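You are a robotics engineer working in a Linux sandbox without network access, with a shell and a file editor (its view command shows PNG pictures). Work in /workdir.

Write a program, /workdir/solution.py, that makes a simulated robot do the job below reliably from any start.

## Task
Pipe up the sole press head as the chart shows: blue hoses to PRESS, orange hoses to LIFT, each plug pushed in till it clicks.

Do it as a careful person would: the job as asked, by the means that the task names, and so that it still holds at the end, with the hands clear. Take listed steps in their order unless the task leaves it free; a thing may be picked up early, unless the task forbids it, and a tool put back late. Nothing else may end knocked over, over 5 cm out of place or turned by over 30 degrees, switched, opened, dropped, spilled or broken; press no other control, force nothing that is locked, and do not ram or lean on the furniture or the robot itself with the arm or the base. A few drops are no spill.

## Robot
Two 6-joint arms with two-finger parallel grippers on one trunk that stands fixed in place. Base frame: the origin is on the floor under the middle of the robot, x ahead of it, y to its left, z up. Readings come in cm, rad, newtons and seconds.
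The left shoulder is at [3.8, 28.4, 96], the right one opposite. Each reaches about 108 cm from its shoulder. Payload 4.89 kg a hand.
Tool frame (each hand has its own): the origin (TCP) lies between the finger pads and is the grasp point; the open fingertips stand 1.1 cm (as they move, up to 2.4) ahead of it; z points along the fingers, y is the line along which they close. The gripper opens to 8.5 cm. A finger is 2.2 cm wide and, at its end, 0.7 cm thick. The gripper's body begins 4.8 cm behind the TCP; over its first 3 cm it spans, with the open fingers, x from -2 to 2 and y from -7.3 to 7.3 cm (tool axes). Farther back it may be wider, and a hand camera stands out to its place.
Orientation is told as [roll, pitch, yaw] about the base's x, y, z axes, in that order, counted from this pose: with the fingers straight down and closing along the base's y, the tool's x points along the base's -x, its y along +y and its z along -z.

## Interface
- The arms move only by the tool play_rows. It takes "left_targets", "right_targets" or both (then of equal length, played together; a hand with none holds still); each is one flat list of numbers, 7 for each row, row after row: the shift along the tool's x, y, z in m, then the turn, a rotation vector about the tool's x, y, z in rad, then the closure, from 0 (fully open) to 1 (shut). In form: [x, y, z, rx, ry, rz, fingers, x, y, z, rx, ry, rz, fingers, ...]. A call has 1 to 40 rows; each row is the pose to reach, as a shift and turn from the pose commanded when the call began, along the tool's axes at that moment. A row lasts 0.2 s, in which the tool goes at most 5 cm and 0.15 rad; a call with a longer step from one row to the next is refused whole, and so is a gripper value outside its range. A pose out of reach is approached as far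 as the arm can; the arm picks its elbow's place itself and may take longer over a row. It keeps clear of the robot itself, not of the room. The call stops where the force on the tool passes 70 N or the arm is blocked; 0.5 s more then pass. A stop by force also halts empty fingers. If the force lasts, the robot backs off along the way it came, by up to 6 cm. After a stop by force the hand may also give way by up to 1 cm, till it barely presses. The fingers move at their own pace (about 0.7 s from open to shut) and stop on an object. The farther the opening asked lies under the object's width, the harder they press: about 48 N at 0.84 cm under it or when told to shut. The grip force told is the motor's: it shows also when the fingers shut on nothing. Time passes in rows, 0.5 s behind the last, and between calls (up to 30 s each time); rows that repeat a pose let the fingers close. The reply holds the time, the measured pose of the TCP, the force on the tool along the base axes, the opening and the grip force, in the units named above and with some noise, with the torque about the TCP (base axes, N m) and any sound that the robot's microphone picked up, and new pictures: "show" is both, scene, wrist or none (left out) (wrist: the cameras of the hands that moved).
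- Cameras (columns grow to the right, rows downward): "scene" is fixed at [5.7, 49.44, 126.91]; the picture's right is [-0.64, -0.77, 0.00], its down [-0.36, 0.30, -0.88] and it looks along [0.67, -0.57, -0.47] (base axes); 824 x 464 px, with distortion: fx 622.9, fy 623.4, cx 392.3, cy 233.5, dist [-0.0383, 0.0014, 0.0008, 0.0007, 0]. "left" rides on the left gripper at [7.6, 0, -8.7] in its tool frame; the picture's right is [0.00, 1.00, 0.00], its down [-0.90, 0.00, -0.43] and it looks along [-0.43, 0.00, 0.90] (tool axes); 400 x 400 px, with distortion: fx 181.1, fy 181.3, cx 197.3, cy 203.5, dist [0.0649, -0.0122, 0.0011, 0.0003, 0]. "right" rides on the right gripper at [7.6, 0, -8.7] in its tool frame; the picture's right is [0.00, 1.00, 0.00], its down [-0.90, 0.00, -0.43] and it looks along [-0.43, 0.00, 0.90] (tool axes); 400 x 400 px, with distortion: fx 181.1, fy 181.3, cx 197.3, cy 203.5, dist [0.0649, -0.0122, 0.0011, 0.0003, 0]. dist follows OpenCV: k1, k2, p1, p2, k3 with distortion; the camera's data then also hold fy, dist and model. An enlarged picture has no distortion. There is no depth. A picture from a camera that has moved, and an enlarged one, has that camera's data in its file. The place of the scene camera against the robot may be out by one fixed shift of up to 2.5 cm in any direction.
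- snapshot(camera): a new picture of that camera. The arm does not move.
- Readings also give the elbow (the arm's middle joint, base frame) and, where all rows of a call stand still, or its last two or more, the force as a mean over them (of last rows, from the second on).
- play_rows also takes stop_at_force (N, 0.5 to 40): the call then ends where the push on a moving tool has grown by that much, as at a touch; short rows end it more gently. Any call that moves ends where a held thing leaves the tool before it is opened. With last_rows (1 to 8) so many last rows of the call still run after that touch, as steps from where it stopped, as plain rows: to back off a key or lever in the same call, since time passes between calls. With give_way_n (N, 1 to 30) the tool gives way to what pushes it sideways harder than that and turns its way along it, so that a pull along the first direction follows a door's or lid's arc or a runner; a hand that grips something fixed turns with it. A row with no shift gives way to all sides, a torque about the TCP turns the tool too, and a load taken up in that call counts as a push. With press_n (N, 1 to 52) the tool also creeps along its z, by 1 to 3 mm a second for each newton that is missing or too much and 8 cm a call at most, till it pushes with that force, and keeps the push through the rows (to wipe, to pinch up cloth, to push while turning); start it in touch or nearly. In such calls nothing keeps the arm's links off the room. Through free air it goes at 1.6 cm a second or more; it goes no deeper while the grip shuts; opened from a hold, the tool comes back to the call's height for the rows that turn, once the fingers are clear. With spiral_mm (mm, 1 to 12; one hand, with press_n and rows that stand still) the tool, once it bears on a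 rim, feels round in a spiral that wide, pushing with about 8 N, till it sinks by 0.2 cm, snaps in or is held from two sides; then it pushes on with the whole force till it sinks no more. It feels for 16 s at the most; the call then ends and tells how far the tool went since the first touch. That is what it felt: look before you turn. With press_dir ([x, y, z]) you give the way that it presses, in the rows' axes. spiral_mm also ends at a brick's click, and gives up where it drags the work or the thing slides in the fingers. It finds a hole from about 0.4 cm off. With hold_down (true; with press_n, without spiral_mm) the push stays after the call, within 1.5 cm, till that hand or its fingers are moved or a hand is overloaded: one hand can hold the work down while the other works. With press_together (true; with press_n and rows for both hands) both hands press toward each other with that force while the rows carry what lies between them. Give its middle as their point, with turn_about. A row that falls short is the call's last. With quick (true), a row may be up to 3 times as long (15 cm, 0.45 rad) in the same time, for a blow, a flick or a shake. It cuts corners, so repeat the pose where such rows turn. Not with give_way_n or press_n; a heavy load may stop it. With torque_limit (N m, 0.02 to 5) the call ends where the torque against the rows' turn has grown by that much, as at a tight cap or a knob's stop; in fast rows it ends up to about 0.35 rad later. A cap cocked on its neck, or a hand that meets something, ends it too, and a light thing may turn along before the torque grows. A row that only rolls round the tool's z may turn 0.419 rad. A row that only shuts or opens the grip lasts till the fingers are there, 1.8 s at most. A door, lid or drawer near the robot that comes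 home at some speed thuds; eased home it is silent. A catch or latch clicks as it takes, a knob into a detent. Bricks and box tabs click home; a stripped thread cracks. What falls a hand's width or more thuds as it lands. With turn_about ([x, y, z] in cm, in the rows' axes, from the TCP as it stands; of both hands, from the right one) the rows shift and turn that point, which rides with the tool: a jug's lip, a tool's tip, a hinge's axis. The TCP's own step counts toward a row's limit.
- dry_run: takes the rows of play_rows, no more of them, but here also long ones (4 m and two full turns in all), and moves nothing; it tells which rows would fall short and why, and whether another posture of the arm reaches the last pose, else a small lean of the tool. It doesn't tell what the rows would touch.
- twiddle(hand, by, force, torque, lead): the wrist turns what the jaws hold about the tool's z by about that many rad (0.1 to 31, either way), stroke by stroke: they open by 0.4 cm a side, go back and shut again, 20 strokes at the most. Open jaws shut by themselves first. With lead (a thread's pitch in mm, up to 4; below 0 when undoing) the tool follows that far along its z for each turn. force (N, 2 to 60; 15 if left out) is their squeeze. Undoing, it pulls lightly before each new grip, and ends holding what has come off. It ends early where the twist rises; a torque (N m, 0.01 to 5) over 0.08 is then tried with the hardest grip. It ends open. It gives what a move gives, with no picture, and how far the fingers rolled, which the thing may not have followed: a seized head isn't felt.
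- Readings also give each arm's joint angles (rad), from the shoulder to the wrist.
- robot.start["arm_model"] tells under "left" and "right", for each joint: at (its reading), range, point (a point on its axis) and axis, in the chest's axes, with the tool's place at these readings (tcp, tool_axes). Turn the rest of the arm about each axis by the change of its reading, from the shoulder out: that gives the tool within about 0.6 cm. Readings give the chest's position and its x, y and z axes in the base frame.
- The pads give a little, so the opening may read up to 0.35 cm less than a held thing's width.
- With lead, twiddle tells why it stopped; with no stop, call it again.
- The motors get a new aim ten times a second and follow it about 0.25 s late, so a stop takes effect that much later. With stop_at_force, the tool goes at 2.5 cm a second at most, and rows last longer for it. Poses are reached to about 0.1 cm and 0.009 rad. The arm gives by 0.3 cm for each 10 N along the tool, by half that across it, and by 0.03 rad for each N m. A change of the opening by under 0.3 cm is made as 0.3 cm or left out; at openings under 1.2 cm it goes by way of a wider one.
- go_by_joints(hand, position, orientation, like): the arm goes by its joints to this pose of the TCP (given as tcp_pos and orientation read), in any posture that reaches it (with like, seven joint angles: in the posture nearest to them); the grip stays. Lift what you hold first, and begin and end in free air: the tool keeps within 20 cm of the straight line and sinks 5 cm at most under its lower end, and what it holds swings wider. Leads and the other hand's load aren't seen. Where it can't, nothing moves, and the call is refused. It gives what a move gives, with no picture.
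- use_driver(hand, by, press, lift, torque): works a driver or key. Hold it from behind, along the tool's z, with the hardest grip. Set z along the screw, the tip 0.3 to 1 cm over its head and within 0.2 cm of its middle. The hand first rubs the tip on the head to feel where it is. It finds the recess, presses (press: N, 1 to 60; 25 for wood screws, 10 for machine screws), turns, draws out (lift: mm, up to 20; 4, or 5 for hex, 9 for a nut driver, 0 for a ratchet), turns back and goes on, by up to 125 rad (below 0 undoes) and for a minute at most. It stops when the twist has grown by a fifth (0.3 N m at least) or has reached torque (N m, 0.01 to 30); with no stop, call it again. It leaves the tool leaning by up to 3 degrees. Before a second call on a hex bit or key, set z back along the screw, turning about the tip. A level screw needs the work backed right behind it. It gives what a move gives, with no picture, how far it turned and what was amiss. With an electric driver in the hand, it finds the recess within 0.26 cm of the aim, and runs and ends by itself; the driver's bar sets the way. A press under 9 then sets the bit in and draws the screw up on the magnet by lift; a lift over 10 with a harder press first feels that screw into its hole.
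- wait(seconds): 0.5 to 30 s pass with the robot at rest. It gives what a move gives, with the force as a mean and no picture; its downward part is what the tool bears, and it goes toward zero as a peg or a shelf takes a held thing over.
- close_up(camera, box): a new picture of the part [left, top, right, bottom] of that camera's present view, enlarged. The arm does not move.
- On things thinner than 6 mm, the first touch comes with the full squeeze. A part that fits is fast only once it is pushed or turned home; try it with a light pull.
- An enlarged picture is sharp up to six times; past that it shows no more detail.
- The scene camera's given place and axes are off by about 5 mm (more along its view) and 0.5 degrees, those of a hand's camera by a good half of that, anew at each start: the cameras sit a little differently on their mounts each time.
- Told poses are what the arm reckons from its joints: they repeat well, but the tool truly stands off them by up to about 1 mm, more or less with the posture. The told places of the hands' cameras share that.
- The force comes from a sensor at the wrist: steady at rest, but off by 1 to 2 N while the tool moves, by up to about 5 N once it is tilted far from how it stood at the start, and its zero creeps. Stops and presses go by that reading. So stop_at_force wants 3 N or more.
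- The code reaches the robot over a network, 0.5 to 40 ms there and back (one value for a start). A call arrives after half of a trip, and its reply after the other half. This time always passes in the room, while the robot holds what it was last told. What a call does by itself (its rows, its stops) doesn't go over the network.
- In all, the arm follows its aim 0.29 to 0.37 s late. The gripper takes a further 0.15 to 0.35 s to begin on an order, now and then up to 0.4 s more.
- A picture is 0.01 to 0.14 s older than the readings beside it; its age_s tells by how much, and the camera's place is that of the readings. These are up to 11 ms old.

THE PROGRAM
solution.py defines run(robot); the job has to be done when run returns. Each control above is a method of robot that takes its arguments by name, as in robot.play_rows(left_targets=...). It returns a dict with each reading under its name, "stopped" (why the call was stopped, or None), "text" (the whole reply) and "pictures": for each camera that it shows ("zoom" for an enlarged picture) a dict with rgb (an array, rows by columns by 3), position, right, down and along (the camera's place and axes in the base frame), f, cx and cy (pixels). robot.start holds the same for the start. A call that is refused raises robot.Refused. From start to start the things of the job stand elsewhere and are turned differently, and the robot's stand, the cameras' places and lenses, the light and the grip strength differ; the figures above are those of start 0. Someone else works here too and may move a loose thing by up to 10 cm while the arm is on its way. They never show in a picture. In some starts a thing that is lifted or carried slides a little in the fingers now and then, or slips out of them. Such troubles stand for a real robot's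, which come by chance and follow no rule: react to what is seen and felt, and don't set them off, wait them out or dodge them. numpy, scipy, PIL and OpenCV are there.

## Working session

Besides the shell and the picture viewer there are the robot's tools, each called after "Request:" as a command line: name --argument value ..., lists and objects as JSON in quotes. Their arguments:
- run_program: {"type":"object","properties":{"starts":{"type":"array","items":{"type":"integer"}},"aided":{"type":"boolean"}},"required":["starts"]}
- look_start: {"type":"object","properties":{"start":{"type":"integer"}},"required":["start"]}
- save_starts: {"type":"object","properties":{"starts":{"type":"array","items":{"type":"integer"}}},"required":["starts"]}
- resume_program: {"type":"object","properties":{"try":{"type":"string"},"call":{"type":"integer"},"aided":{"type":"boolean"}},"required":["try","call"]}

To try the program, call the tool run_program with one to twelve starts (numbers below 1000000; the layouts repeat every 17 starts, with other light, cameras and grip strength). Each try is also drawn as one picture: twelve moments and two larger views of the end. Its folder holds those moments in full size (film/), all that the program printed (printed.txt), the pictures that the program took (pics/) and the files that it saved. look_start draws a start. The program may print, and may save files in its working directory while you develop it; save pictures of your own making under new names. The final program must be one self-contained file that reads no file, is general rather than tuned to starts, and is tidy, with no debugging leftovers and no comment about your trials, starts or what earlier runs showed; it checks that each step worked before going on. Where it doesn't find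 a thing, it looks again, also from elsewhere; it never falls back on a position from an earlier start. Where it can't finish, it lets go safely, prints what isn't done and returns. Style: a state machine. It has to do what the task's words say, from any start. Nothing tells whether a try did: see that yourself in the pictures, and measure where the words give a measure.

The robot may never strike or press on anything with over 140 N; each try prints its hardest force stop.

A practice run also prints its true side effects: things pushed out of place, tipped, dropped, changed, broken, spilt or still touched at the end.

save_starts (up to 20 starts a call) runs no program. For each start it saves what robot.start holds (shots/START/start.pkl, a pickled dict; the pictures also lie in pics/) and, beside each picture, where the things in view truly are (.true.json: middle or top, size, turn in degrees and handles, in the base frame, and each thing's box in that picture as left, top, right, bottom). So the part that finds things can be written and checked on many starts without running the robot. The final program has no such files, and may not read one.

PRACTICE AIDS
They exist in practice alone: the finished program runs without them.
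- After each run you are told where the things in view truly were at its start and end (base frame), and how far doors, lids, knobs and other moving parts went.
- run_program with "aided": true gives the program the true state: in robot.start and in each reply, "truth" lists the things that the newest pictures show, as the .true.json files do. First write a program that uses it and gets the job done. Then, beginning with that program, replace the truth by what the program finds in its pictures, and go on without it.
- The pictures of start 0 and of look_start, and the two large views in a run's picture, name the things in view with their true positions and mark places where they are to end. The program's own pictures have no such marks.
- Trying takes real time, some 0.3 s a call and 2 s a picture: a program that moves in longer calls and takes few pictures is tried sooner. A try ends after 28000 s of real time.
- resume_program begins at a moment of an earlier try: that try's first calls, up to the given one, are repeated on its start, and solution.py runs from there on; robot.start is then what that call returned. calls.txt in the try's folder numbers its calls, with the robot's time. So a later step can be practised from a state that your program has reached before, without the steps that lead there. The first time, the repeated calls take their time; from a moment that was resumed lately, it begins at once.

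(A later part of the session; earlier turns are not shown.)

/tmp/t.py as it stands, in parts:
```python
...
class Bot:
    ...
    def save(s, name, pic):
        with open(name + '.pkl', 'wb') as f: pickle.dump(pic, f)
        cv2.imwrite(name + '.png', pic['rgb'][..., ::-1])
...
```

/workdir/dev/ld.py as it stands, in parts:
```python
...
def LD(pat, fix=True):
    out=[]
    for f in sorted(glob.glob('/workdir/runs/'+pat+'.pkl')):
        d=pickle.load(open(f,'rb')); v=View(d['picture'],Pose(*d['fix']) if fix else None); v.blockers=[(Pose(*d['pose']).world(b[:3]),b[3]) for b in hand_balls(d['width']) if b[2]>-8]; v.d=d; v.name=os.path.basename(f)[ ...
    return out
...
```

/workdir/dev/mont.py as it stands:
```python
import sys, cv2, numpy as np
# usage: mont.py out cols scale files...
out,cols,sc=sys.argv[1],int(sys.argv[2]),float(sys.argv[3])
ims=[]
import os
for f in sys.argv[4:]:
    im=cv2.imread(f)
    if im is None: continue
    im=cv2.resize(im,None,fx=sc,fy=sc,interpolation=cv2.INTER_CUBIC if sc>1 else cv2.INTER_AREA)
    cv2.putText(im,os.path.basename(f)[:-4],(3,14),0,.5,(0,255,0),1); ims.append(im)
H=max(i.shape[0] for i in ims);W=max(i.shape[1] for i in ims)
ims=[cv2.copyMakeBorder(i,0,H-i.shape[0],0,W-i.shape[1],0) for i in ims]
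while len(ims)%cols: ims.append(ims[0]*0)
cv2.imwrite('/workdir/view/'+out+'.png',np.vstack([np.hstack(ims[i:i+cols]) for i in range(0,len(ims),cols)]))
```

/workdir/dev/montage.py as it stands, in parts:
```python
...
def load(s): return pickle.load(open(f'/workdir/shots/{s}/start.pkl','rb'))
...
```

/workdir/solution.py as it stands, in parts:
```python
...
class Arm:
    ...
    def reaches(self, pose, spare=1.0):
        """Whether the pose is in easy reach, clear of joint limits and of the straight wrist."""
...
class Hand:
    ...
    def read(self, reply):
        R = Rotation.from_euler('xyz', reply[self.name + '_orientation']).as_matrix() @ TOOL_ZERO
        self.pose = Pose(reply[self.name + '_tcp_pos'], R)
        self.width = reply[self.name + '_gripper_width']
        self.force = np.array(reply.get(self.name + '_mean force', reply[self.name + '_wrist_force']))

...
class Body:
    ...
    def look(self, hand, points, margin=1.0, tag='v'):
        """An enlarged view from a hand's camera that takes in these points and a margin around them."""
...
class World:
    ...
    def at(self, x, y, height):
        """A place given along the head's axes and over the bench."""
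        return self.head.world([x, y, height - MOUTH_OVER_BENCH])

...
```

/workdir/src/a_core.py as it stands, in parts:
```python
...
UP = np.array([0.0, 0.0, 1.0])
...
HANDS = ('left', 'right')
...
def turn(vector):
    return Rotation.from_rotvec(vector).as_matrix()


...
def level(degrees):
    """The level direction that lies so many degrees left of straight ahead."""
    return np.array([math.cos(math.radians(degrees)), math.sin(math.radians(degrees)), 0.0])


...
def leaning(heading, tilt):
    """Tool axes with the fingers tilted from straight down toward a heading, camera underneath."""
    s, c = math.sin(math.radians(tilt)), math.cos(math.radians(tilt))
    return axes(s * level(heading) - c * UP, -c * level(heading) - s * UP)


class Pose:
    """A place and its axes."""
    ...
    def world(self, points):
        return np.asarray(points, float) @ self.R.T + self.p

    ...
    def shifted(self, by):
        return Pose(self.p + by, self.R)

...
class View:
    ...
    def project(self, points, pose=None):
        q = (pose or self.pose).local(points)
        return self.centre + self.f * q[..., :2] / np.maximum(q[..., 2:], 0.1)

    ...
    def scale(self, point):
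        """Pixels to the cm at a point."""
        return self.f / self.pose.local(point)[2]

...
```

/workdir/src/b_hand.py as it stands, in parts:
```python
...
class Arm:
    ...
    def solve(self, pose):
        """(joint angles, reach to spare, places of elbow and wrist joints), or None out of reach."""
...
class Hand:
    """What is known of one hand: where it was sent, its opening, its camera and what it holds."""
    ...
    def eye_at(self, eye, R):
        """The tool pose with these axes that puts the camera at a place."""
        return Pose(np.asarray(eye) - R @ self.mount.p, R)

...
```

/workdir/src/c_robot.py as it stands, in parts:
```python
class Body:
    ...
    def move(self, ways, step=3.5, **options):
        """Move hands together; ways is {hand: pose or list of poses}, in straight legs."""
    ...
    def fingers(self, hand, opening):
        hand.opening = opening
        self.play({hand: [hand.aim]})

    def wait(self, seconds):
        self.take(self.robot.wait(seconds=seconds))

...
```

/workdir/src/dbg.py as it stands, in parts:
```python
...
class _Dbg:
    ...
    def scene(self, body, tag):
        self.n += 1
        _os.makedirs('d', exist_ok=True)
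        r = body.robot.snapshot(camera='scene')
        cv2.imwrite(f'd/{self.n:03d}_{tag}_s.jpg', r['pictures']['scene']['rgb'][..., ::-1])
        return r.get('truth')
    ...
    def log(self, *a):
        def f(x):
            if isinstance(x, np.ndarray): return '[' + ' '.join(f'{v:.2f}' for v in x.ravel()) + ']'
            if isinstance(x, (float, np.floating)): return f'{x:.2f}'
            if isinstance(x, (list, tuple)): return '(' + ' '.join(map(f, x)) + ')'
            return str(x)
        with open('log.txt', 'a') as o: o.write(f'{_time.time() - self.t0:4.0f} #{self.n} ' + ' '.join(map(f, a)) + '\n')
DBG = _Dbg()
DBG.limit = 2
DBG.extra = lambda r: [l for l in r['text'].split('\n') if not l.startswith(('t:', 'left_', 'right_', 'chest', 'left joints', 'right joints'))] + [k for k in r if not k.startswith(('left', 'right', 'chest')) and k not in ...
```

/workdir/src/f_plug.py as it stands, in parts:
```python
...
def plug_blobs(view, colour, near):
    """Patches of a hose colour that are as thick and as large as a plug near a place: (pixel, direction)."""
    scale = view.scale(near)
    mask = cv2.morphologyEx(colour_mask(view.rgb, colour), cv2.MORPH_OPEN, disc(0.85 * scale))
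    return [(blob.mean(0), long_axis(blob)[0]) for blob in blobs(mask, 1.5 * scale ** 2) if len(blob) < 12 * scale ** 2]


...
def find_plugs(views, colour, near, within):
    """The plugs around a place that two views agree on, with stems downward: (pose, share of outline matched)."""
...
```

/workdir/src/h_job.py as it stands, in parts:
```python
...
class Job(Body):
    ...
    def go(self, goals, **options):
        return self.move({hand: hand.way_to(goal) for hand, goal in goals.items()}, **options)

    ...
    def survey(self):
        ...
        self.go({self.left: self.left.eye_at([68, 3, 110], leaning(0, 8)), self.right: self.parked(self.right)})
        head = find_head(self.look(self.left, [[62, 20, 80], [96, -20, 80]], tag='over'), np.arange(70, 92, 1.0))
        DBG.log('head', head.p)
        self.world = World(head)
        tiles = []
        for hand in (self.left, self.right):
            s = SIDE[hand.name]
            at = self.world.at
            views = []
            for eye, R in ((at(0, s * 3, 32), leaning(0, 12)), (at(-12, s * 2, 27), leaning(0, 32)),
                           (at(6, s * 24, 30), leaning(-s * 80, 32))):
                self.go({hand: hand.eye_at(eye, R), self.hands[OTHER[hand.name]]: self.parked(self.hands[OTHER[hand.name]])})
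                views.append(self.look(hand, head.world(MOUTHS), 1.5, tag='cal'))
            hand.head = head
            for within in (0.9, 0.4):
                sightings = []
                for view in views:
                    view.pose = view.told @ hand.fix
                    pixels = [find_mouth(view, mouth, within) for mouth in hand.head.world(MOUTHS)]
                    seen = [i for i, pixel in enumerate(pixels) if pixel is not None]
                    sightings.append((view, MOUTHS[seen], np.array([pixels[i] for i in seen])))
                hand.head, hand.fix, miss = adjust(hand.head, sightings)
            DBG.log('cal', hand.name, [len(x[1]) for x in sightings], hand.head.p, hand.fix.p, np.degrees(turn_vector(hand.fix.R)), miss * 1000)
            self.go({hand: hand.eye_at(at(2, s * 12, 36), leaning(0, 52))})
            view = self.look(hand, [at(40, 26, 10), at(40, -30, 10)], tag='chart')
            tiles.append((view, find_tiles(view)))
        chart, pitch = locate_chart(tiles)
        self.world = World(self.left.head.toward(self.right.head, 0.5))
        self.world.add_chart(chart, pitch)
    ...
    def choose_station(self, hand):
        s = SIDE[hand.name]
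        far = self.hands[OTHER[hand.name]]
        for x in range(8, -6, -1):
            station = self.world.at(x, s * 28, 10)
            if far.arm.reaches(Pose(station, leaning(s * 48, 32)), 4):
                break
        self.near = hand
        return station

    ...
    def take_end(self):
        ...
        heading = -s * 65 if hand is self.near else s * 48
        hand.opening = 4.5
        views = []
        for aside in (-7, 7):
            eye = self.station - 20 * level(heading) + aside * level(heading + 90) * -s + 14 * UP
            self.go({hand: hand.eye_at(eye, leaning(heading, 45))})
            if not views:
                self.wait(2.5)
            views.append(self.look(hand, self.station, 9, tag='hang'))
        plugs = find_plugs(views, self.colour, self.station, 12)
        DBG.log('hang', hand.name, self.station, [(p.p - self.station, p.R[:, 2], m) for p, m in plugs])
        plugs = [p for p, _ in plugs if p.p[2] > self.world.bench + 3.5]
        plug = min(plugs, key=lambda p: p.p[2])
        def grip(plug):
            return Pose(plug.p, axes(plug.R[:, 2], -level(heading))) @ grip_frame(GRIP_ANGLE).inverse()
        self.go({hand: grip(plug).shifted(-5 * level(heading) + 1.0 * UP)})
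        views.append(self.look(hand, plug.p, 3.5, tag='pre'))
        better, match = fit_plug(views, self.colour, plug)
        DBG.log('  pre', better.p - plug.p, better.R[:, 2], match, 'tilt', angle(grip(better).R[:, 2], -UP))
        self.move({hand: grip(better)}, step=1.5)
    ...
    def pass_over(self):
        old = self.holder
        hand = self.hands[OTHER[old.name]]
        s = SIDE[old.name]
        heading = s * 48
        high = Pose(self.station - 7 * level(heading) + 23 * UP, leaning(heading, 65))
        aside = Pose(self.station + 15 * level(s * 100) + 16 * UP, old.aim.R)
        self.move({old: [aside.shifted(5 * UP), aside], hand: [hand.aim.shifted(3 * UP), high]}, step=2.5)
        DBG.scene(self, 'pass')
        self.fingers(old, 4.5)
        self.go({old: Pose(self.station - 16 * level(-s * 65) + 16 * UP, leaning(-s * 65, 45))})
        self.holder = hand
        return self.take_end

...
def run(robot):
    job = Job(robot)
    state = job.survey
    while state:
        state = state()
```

View /workdir/view/m.png

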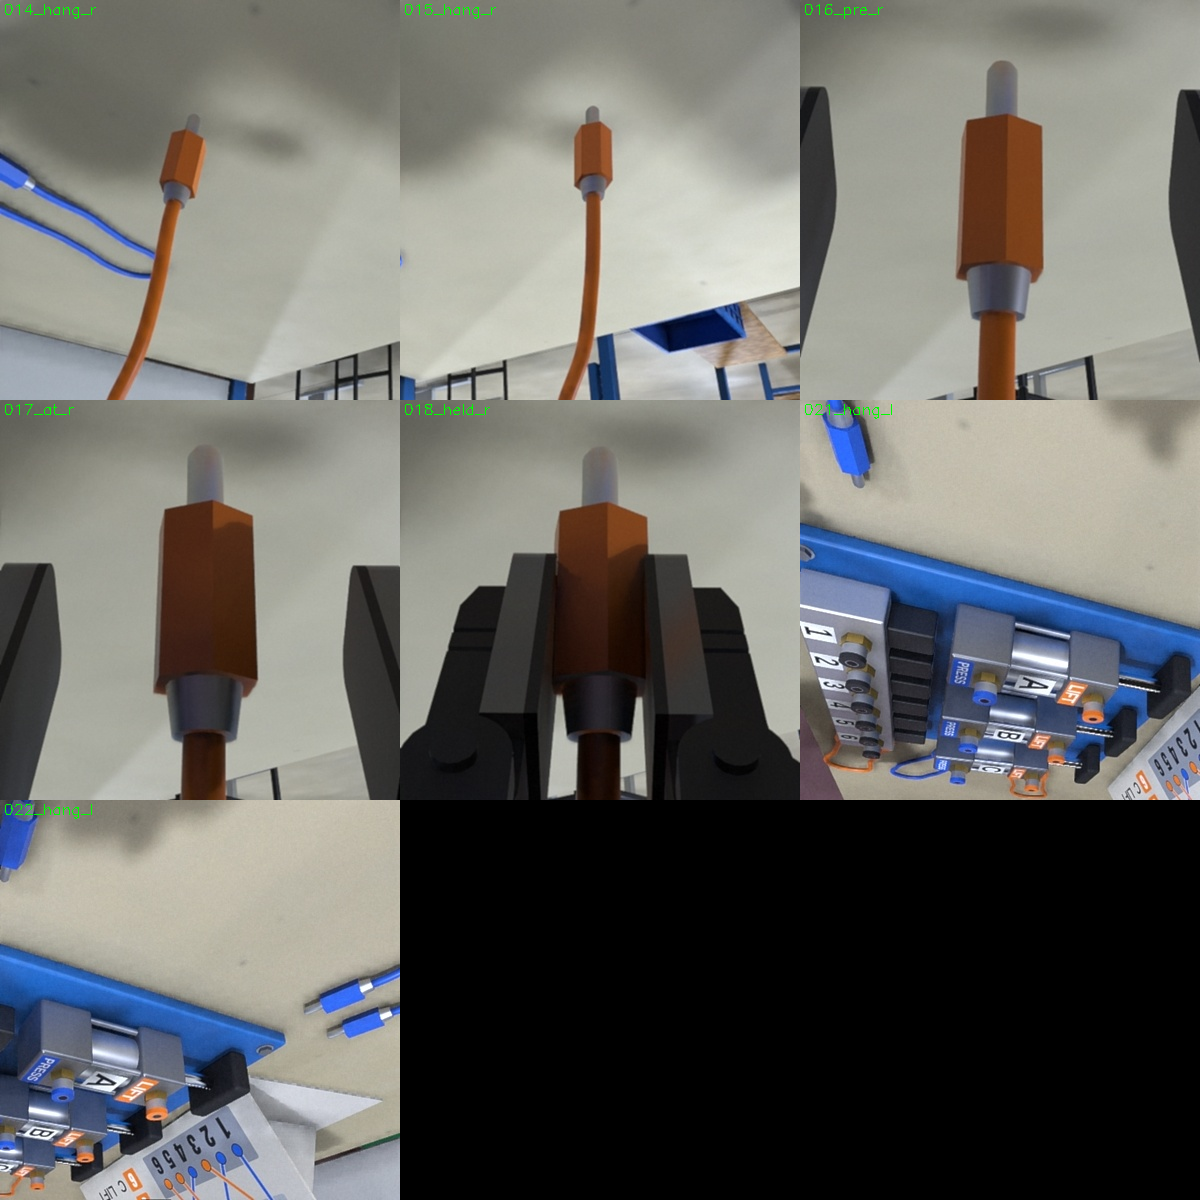

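View /workdir/view/s.png

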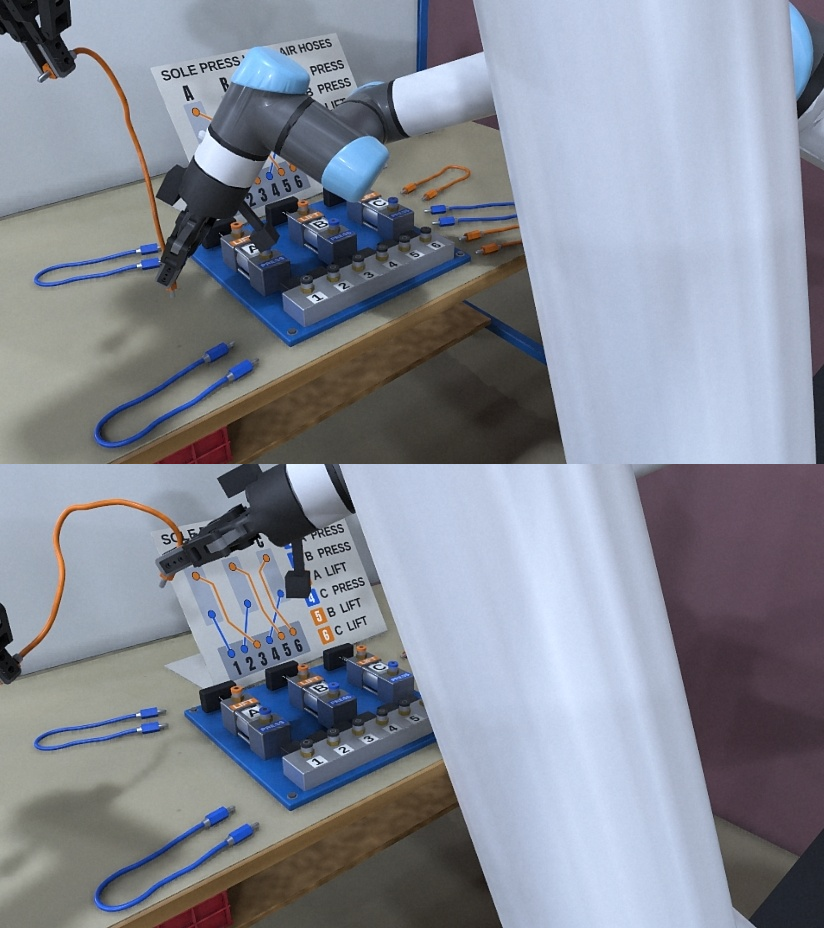

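View /workdir/runs/008_start0/film.png

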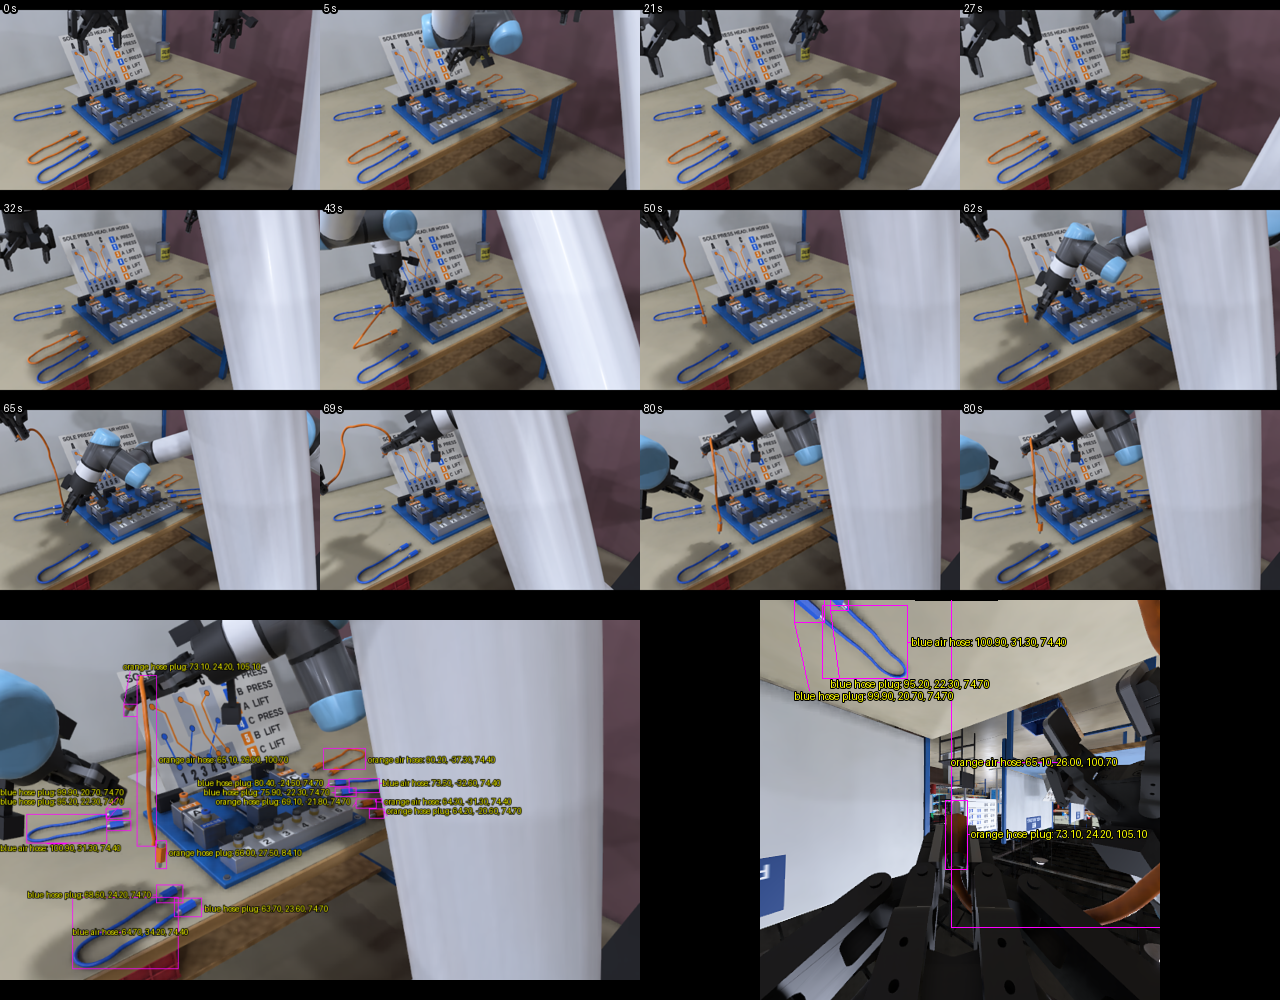

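```bash
cd /workdir/dev; cat > t6.py <<'E'
from ld import *
st=pickle.load(open('/workdir/shots/0/start.pkl','rb'))
H={n:Hand(n,st) for n in HANDS}
r=H['right']
print(r.arm.base,r.arm.upper,r.arm.fore,r.arm.hand,r.arm.link,r.arm.offset)
for p in ([72,22.7,107],[72,22.7,104],[68,22,104],[76,22,104],[64,22,104],[68,18,104]):
  for hd in (48,70,30):
    print(p,hd,[ (t, None if r.arm.solve(Pose(p,leaning(hd,t))) is None else round(r.arm.solve(Pose(p,leaning(hd,t)))[1],1)) for t in (0,10,20,30,40,50)])
import json
for s in range(17):
    t=json.load(open(glob.glob(f'/workdir/shots/{s}/pics/*scene.true.json')[0]))
    if s==0: print(str(t)[:1500])
E
python3 t6.py
```

```text
[  5.98 -41.99  96.  ] 42.49606694069141 39.19752000218255 24.210671 10.003158000000003 13.402609000000004
[72, 22.7, 107] 48 [(0, None), (10, None), (20, np.float64(2.0)), (30, np.float64(6.2)), (40, np.float64(9.9)), (50, np.float64(12.9))]
[72, 22.7, 107] 70 [(0, None), (10, None), (20, np.float64(1.1)), (30, np.float64(5.0)), (40, np.float64(8.5)), (50, np.float64(11.4))]
[72, 22.7, 107] 30 [(0, None), (10, None), (20, np.float64(1.8)), (30, np.float64(5.8)), (40, np.float64(9.3)), (50, np.float64(12.1))]
[72, 22.7, 104] 48 [(0, None), (10, None), (20, np.float64(3.1)), (30, np.float64(7.2)), (40, np.float64(10.8)), (50, np.float64(13.6))]
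[72, 22.7, 104] 70 [(0, None), (10, None), (20, np.float64(2.2)), (30, np.float64(6.0)), (40, np.float64(9.4)), (50, np.float64(12.1))]
[72, 22.7, 104] 30 [(0, None), (10, None), (20, np.float64(2.8)), (30, np.float64(6.8)), (40, np.float64(10.2)), (50, np.float64(12.9))]
[68, 22, 104] 48 [(0, None), (10, np.float64(1.8)), (20, np.float64(6.2)), (30, np.float64(10.4)), (40, np.float64(14.0)), (50, np.float64(16.9))]
[68, 22, 104] 70 [(0, None), (10, np.float64(1.4)), (20, np.float64(5.5)), (30, np.float64(9.3)), (40, np.float64(12.8)), (50, np.float64(15.6))]
[68, 22, 104] 30 [(0, None), (10, np.float64(1.6)), (20, np.float64(5.9)), (30, np.float64(9.9)), (40, np.float64(13.3)), (50, np.float64(16.0))]
[76, 22, 104] 48 [(0, None), (10, None), (20, np.float64(0.8)), (30, np.float64(4.8)), (40, np.float64(8.4)), (50, np.float64(11.2))]
[76, 22, 104] 70 [(0, None), (10, None), (20, None), (30, np.float64(3.5)), (40, np.float64(6.8)), (50, np.float64(9.5))]
[76, 22, 104] 30 [(0, None), (10, None), (20, np.float64(0.6)), (30, np.float64(4.6)), (40, np.float64(8.0)), (50, np.float64(10.7))]
[64, 22, 104] 48 [(0, None), (10, np.float64(4.4)), (20, np.float64(8.8)), (30, np.float64(13.0)), (40, np.float64(16.7)), (50, np.float64(19.6))]
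[64, 22, 104] 70 [(0, None), (10, np.float64(4.0)), (20, np.float64(8.2)), (30, np.float64(12.1)), (40, np.float64(15.6)), (50, np.float64(18.5))]
[64, 22, 104] 30 [(0, None), (10, np.float64(4.2)), (20, np.float64(8.4)), (30, np.float64(12.4)), (40, np.float64(15.8)), (50, np.float64(18.5))]
[68, 18, 104] 48 [(0, None), (10, np.float64(4.4)), (20, np.float64(8.9)), (30, np.float64(13.1)), (40, np.float64(16.7)), (50, np.float64(19.7))]
[68, 18, 104] 70 [(0, None), (10, np.float64(4.0)), (20, np.float64(8.0)), (30, np.float64(11.9)), (40, np.float64(15.3)), (50, np.float64(18.2))]
[68, 18, 104] 30 [(0, None), (10, np.float64(4.3)), (20, np.float64(8.7)), (30, np.float64(12.7)), (40, np.float64(16.2)), (50, np.float64(19.0))]
{'time_s': 0.0, 'things': [{'name': 'blue air hose', 'centre': [64.7, 34.2, 74.4], 'corners': [[68.3, 26.7, 74.7], [65.5, 40.7, 74.3], [62.1, 40.4, 74.3], [63.3, 26.0, 74.7]], 'top_z': 74.7, 'box': [93, 357, 229, 449]}, {'name': 'blue hose plug', 'centre': [63.7, 23.6, 74.7], 'size': [1.4, 1.6, 4.0], 'yaw': -111.0, 'tilt': 90, 'foot_top_z': [74.0, 75.4], 'box': [224, 358, 259, 382]}, {'name': 'blue hose plug', 'centre': [68.6, 24.2, 74.7], 'size': [1.4, 1.6, 4.0], 'yaw': -36.0, 'tilt': 90, 'foot_top_z': [74.0, 75.4], 'box': [201, 341, 235, 364]}, {'name': 'blue air hose', 'centre': [73.5, -32.6, 74.4], 'corners': [[79.2, -26.7, 74.7], [74.8, -24.5, 74.7], [69.1, -36.9, 74.3], [72.1, -39.1, 74.3]], 'top_z': 74.7, 'box': [449, 202, 529, 222]}, {'name': 'blue hose plug', 'centre': [75.9, -22.3, 74.7], 'size': [1.4, 1.6, 4.0], 'yaw': -147.0, 'tilt': 90, 'foot_top_z': [74.0, 75.4], 'box': [431, 216, 458, 227]}, {'name': 'blue hose plug', 'centre': [80.4, -24.5, 74.7], 'size': [1.4, 1.6, 4.0], 'yaw': -70.0, 'tilt': 90, 'foot_top_z': [74.0, 75.4], 'box': [423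, 205, 449, 214]}, {'name': 'orange air hose', 'centre': [74.2, 33.8, 74.4], 'corners': [[77.4, 26.2, 74.7], [74.7, 40.8, 74.3], [71.7, 40.2, 74.3], [72.5, 25.7, 74.7]], 'top_z': 74.7, 'box': [70, 322, 197, 399]}, {'name': 'orange hose plug', 'centre': [72.7, 23.2, 74.7], 'size': [1.4, 1.6, 4.0], 'yaw': -39.0, 'tilt': 90, 'foot_top_z': [74.0, 75.4], 'box': [194, 324, 228, 344]}, {'name': 'orange hose plug', 'centre': [77.7, 23.7
```

```bash
cd /workdir; python3 - <<'E'
import re
p='src/dbg.py'; s=open(p).read()
s+='''
import io as _io, base64 as _b64, zlib as _zl
class _Counter:
    def __init__(self, robot, n): self._r, self.n, self.start, self.Refused = robot, n, robot.start, robot.Refused
    def __getattr__(self, k):
        f = getattr(self._r, k)
        def call(**kw):
            r = f(**kw); self.n += 1
            return r
        return call
def _save(job, state):
    class P(_pk.Pickler):
        def persistent_id(self, o):
            if o is job.robot: return 'robot'
            if isinstance(o, type) and globals().get(o.__name__) is o and o.__module__ == Pose.__module__: return o.__name__
    _os.makedirs('d', exist_ok=True)
    reply = job.reply; job.reply = {k: v for k, v in reply.items() if k != 'pictures'}
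    with open(f'd/state_{job.robot.n:04d}_{state.__name__}.pkl', 'wb') as f: P(f).dump((job, state.__name__, job.robot.n))
    job.reply = reply
    DBG.log('==', state.__name__, 'call', job.robot.n, 't', job.reply.get('t'))
def _begin(robot):
    if not _RESUME:
        job = Job(_Counter(robot, 0))
        return job, job.survey
    c = _Counter(robot, 0)
    class U(_pk.Unpickler):
        def persistent_load(self, k): return c if k == 'robot' else globals()[k]
    job, name, c.n = U(_io.BytesIO(_zl.decompress(_b64.b64decode(_RESUME)))).load()
    return job, getattr(job, _STATE or name)
DBG.save, DBG.begin = _save, _begin
_RESUME = ''
_STATE = ''
'''
open(p,'w').write(s)
p='src/h_job.py'; s=open(p).read()
s=s.replace('''    job = Job(robot)
    state = job.survey
    while state:
        state = state()''','''    job, state = DBG.begin(robot)
    while state:
        DBG.save(job, state)
        state = state()''')
s=s.replace('''        high = Pose(self.station - 7 * level(heading) + 23 * UP, leaning(heading, 65))
        aside = Pose(self.station + 15 * level(s * 100) + 16 * UP, old.aim.R)
''','''        for tilt in range(10, 50, 5):
            high = Pose(self.station - 7 * level(s * 60) + 22 * UP, leaning(heading, tilt))
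            if hand.arm.reaches(high):
                break
        aside = Pose(self.station + 15 * level(s * 80) + 16 * UP, old.aim.R)
''')
s=s.replace("station = self.world.at(x, s * 28, 10)","station = self.world.at(x, s * 28, 8)")
s=s.replace("self.look(hand, self.station, 9, tag='hang')","self.look(hand, self.station, 13, tag='hang')")
open(p,'w').write(s)
E
cat > dev/build.sh <<'E'
#!/bin/bash
# build.sh [run call [state]]
cd /workdir/src; cat a_core.py dbg.py [b-z]_*.py > ../solution.py
if [ -n "$1" ]; then python3 - "$@" <<'P'
import sys,glob,base64,zlib
f=sorted(glob.glob(f'/workdir/runs/{sys.argv[1]}/d/state_{int(sys.argv[2]):04d}_*.pkl'))[-1]; print(f)
s=open('/workdir/solution.py').read()
s=s.replace("_RESUME = ''","_RESUME = %r"%base64.b64encode(zlib.compress(open(f,'rb').read())).decode())
if len(sys.argv)>3: s=s.replace("_STATE = ''","_STATE = %r"%sys.argv[3])
open('/workdir/solution.py','w').write(s)
P
fi
python3 -m py_compile ../solution.py; rm -rf ../__pycache__
E
dev/build.sh
```

```text
(no output)
```

Request:
run_program --starts '[0]'

```text
start 0: the program crashed; ended at 82 s after 54 calls; force stops 0; side effects: air orange1 b is still touched; picture: runs/009_start0/film.png
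truly, at the start (base frame, cm): blue air hose middle [64.7, 34.2, 74.4]; blue hose plug middle [63.7, 23.6, 74.7], turned -111.0 degrees; blue hose plug middle [68.6, 24.2, 74.7], turned -36.0 degrees; blue air hose middle [73.5, -32.6, 74.4]; blue hose plug middle [75.9, -22.3, 74.7], turned -147.0 degrees; blue hose plug middle [80.4, -24.5, 74.7], turned -70.0 degrees; orange air hose middle [74.2, 33.8, 74.4]; orange hose plug middle [72.7, 23.2, 74.7], turned -39.0 degrees; orange hose plug middle [77.7, 23.7, 74.7], turned -59.0 degrees; blue air hose middle [100.9, 31.3, 74.4]; blue hose plug middle [95.2, 22.3, 74.7], turned -138.0 degrees; blue hose plug middle [99.9, 20.7, 74.7], turned -63.0 degrees; orange air hose middle [64.3, -31.3, 74.4]; orange hose plug middle [64.2, -20.6, 74.7], turned -60.0 degrees; orange hose plug middle [69.1, -21.8, 74.7], turned -85.0 degrees; orange air hose middle [90.2, -37.3, 74.4]
truly, at the end (base frame, cm): blue air hose middle [64.7, 34.2, 74.4]; blue hose plug middle [63.7, 23.6, 74.7], turned -111.0 degrees; blue hose plug middle [68.6, 24.2, 74.7], turned -36.0 degrees; blue air hose middle [73.5, -32.6, 74.4]; blue hose plug middle [75.9, -22.3, 74.7], turned -147.0 degrees; blue hose plug middle [80.4, -24.5, 74.7], turned -70.0 degrees; orange air hose middle [76.6, 28.1, 94.1]; orange hose plug middle [74.9, 28.7, 76.7], turned 116.0 degrees; orange hose plug middle [73.0, 21.8, 101.4], turned -106.0 degrees; blue air hose middle [100.9, 31.3, 74.4]; blue hose plug middle [95.2, 22.3, 74.7], turned -138.0 degrees; blue hose plug middle [99.9, 20.7, 74.7], turned -63.0 degrees; orange air hose middle [64.3, -31.3, 74.4]; orange hose plug middle [64.2, -20.6, 74.7], turned -60.0 degrees; orange hose plug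 middle [69.1, -21.8, 74.7], turned -85.0 degrees; orange air hose middle [90.2, -37.3, 74.4]
Traceback (most recent call last):
  File "solution.py", line 1085, in run
    state = state()
  File "solution.py", line 973, in take_end
    plug = min(plugs, key=lambda p: p.p[2])
ValueError: min() iterable argument is empty
```

```bash
cd /workdir; cat runs/009_start0/log.txt; cd dev; python3 mont.py m 4 0.75 ../runs/009_start0/d/01[4-8]*.jpg ../runs/009_start0/d/02[12]*.jpg; python3 mont.py s 1 1 ../runs/009_start0/d/0*_s.jpg ../runs/009_start0/film/$(ls ../runs/009_start0/film | tail -1); ls ../runs/009_start0/film
```

```text
   0 #0 == survey call 0 t 0.00
   3 #1 head [68.01 -0.12 80.00]
  14 #4 cal left (12 11 11) [68.57 -0.07 80.21] [-0.07 0.41 0.31] [-0.19 0.24 0.10] 0.17
  33 #8 cal right (11 11 11) [68.59 -0.08 80.21] [0.11 -0.01 0.49] [0.20 -0.24 -0.20] 0.28
  39 #10 chart [113.01 -15.24 94.75] ((5 (B LIFT)) (2 (B PRESS)) (3 (A LIFT)) (1 (A PRESS)) (6 (C LIFT)) (4 (C PRESS)))
  41 #10 == find call 20 t 31.20
  47 #12 pick (5 (B LIFT)) left 0.65 [72.74 23.58 74.81] True 32.70 [0.00 -0.00 -1.00]
  47 #12 == pick call 23 t 34.10
  51 #13   near (([72.66 24.21 74.81] [-0.11 0.99 0.00])) [-0.09 1.00 0.00]
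  55 #13   touch 0.13 True [-0.80 0.40 0.60]
  57 #13   width 1.61 [0.12 0.07 -0.98]
  76 #13 == take_end call 33 t 55.20
  88 #15 hang right [76.58 27.92 82.11] (([-0.11 -1.60 -1.34] [-0.07 0.05 -1.00] 0.77))
  92 #16   pre [0.01 0.01 -0.05] [-0.06 0.07 -1.00] 0.79 tilt 36.00
  98 #19   width 1.47
  98 #19 == pass_over call 45 t 69.60
 116 #20 == take_end call 49 t 76.00
 135 #22 hang left [76.58 27.92 82.11] ()
00_0s.png
01_5s.png
02_20s.png
03_28s.png
04_34s.png
05_41s.png
06_54s.png
07_60s.png
08_66s.png
09_70s.png
10_80s.png
11_82s.png
```

View /workdir/view/m.png

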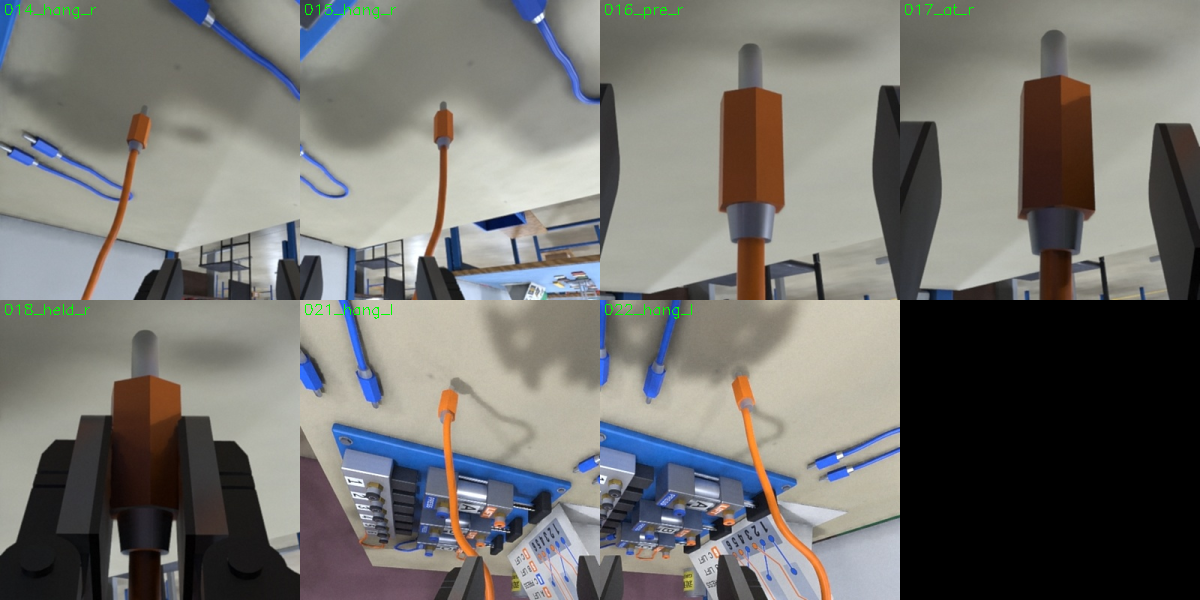

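View /workdir/runs/009_start0/film.png

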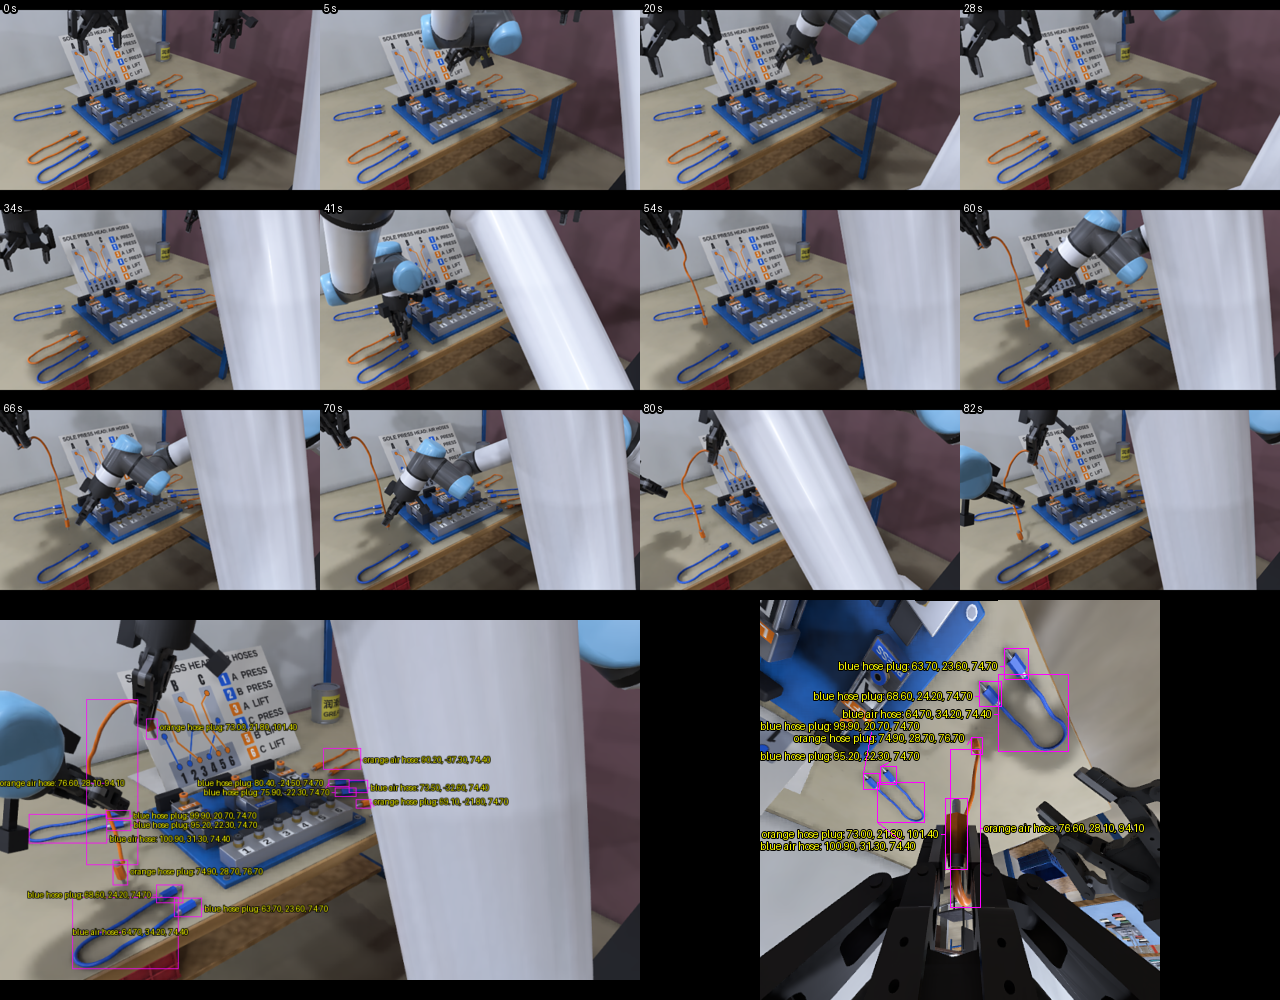

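```bash
cd /workdir/dev; cat > t7.py <<'E'
from ld import *
vs=LD('009_start0/d/*hang_l')
st=np.array([76.58,27.92,82.11])
for v in vs: print(v.scale(st), v.scale(np.array([74.9,28.7,77.4])), plug_blobs(v,'orange',st), v.project(np.array([74.9,28.7,77.4])))
E
python3 t7.py
```

```text
15.068057119000235 14.914864561416188 [(array([198.49, 137.99]), array([0.03, 1.  ]))] [187.41 133.44]
15.244713570333246 15.093355555372483 [(array([188.63, 117.21]), array([0.14, 0.99]))] [181.68 127.61]
```

```bash
cd /workdir; python3 - <<'E'
p='src/h_job.py'; s=open(p).read()
a=s.index("        for tilt in range(10, 50, 5):"); b=s.index("        self.holder = hand\n")
s=s[:a]+'''        for tilt in range(10, 50, 5):
            high = Pose(self.station - 7 * level(s * 70) + 27 * UP, leaning(heading, tilt))
            if hand.arm.reaches(high):
                break
        R = leaning(-s * 65, 60)
        if old.aim.R[2, 0] > 0:
            R = R @ turn([0, 0, math.pi])
        aside = Pose(self.station - 13 * level(-s * 75) + 19 * UP, old.aim.R)
        low = Pose(self.station - 2 * level(-s * 65) + 3 * UP, R)
        self.move({old: [aside.shifted(3 * UP), aside.shifted(-6 * UP), low], hand: [hand.aim.shifted(3 * UP), high, high]}, step=2.5)
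        DBG.scene(self, 'pass')
        self.fingers(old, 4.5)
        self.move({old: old.aim.shifted(-6 * old.aim.R[:, 2])})
'''+s[b:]
a=s.index("        views = []\n        for aside in (-7, 7):"); b=s.index("        plugs = [p for p, _ in plugs if")
s=s[:a]+'''        views = []
        for aside in (-7, 7, -7, 7):
            eye = self.station - 20 * level(heading) + aside * level(heading + 90) * -s + 14 * UP
            self.go({hand: hand.eye_at(eye, leaning(heading, 45))})
            if not views:
                self.wait(2.5)
            views = views[-1:] + [self.look(hand, self.station, 13, tag='hang')]
            if len(views) > 1:
                plugs = find_plugs(views, self.colour, self.station, 12)
                DBG.log('hang', hand.name, self.station, [(p.p - self.station, p.R[:, 2], m) for p, m in plugs])
                if plugs:
                    break
'''+s[b:]
s=s.replace("DBG.limit","DBG.limit")
open(p,'w').write(s)
E
sed -i 's/DBG.limit = 2/DBG.limit = 1/' src/dbg.py; dev/build.sh 009_start0 45
```

```text
/workdir/runs/009_start0/d/state_0045_pass_over.pkl
```

Request:
resume_program --try "runs/009_start0" --call 45

```text
start 0: the program ran to its end; ended at 148 s after 56 calls; force stops 0; side effects: none; picture: runs/010_start0/film.png
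truly, at the start (base frame, cm): blue air hose middle [64.7, 34.2, 74.4]; blue hose plug middle [63.7, 23.6, 74.7], turned -111.0 degrees; blue hose plug middle [68.6, 24.2, 74.7], turned -36.0 degrees; blue air hose middle [73.5, -32.6, 74.4]; blue hose plug middle [75.9, -22.3, 74.7], turned -147.0 degrees; blue hose plug middle [80.4, -24.5, 74.7], turned -70.0 degrees; orange air hose middle [74.2, 33.8, 74.4]; orange hose plug middle [72.7, 23.2, 74.7], turned -39.0 degrees; orange hose plug middle [77.7, 23.7, 74.7], turned -59.0 degrees; blue air hose middle [100.9, 31.3, 74.4]; blue hose plug middle [95.2, 22.3, 74.7], turned -138.0 degrees; blue hose plug middle [99.9, 20.7, 74.7], turned -63.0 degrees; orange air hose middle [64.3, -31.3, 74.4]; orange hose plug middle [64.2, -20.6, 74.7], turned -60.0 degrees; orange hose plug middle [69.1, -21.8, 74.7], turned -85.0 degrees; orange air hose middle [90.2, -37.3, 74.4]
truly, at the end (base frame, cm): blue air hose middle [64.7, 34.2, 74.4]; blue hose plug middle [63.7, 23.6, 74.7], turned -111.0 degrees; blue hose plug middle [68.6, 24.2, 74.7], turned -36.0 degrees; blue air hose middle [73.5, -32.6, 74.4]; blue hose plug middle [75.9, -22.3, 74.7], turned -147.0 degrees; blue hose plug middle [80.4, -24.5, 74.7], turned -70.0 degrees; orange air hose middle [78.3, -5.6, 89.9]; orange hose plug middle [86.0, 0.0, 82.3], turned 92.0 degrees; orange hose plug middle [68.5, -6.6, 80.7], turned -142.0 degrees; blue air hose middle [100.9, 31.3, 74.4]; blue hose plug middle [95.2, 22.3, 74.7], turned -138.0 degrees; blue hose plug middle [99.9, 20.7, 74.7], turned -63.0 degrees; orange air hose middle [64.3, -31.3, 74.4]; orange hose plug middle [64.2, -20.6, 74.7], turned -60.0 degrees; orange hose plug middle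 [69.1, -21.8, 74.7], turned -85.0 degrees; orange air hose middle [90.2, -37.3, 74.4]
```

```bash
cd /workdir; cat runs/010_start0/log.txt; cd dev; python3 mont.py m 5 0.7 $(ls ../runs/010_start0/d/*.jpg | grep -v _s.jpg); python3 mont.py s 2 0.8 ../runs/010_start0/d/0*_s.jpg
```

```text
  95 #0 == pass_over call 45 t 69.60
 114 #1 == take_end call 49 t 78.70
 122 #3 hang left [76.58 27.92 82.11] (([0.09 0.58 1.35] [0.01 -0.18 -0.98] 0.50))
 125 #4   pre [-0.06 0.10 0.09] [0.02 -0.17 -0.99] 0.80 tilt 44.46
 132 #7   width 1.61
 132 #7 == carry call 61 t 89.90
 163 #10 == insert call 67 t 98.80
 164 #11 insert left (B LIFT) mouth [-0.06 -0.01 0.00] 1.61
 172 #12   down [-0.05 -0.05 0.32] [-0.90 0.50 -2.10] stopped in row 3 (left hand): the force on the tool changed by as much as was asked; the commanded pose now lies on the row's line, as far along as the tool got
 192 #12   spiral [-0.03 -0.04 -0.16] [-0.78 0.39 7.17] stopped in row 3 (left hand): it sank and bears again, or is held from two sides; the commanded pose is now the measured one (the left tool went since the first touch: [0.15, -0.02, -0.39] stopped in row 3 (left hand): it sank and bears again, or is held from two sides; the commanded pose is now the measured one the left tool went since the first touch stopped in row 3 (left hand))
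 197 #12   press 20 [-0.01 -0.06 -0.38] [-4.59 1.82 15.78] None ()
 203 #12   press 32 [-0.02 -0.04 -0.74] [-8.00 2.48 28.39] None (heard: snap heard)
 208 #12   press 45 [-0.04 -0.09 -1.26] [-10.37 3.15 40.22] None ()
 213 #13   open [-0.05 -0.10 -1.26] [-0.75 1.03 -0.45]
 216 #13   short: None ((left [86.07 5.57 84.52] [86.11 5.66 86.99] [1.80 -1.10 -1.50]))
 231 #15 == insert call 82 t 123.90
 240 #16 insert right 5 mouth [0.00 -0.04 0.00] 1.40
 251 #17   down [0.09 -0.01 -0.45] [0.20 0.70 -1.30] stopped in row 7 (right hand): the force on the tool changed by as much as was asked; the commanded pose now lies on the row's line, as far along as the tool got
 255 #17   press 20 [0.12 0.01 -0.93] [-1.70 1.55 14.50] None ()
 260 #17   press 32 [0.08 0.04 -1.47] [-4.93 0.10 27.35] None (heard: snap heard)
 263 #17   press 45 [0.11 0.04 -1.48] [-7.93 -2.00 43.25] None ()
 267 #18   open [0.10 0.04 -1.48] [-0.09 0.60 -0.18]
 269 #18   short: None ((right [63.14 -7.71 82.96] [63.01 -7.64 85.17] [0.30 -0.40 -2.10]))
```

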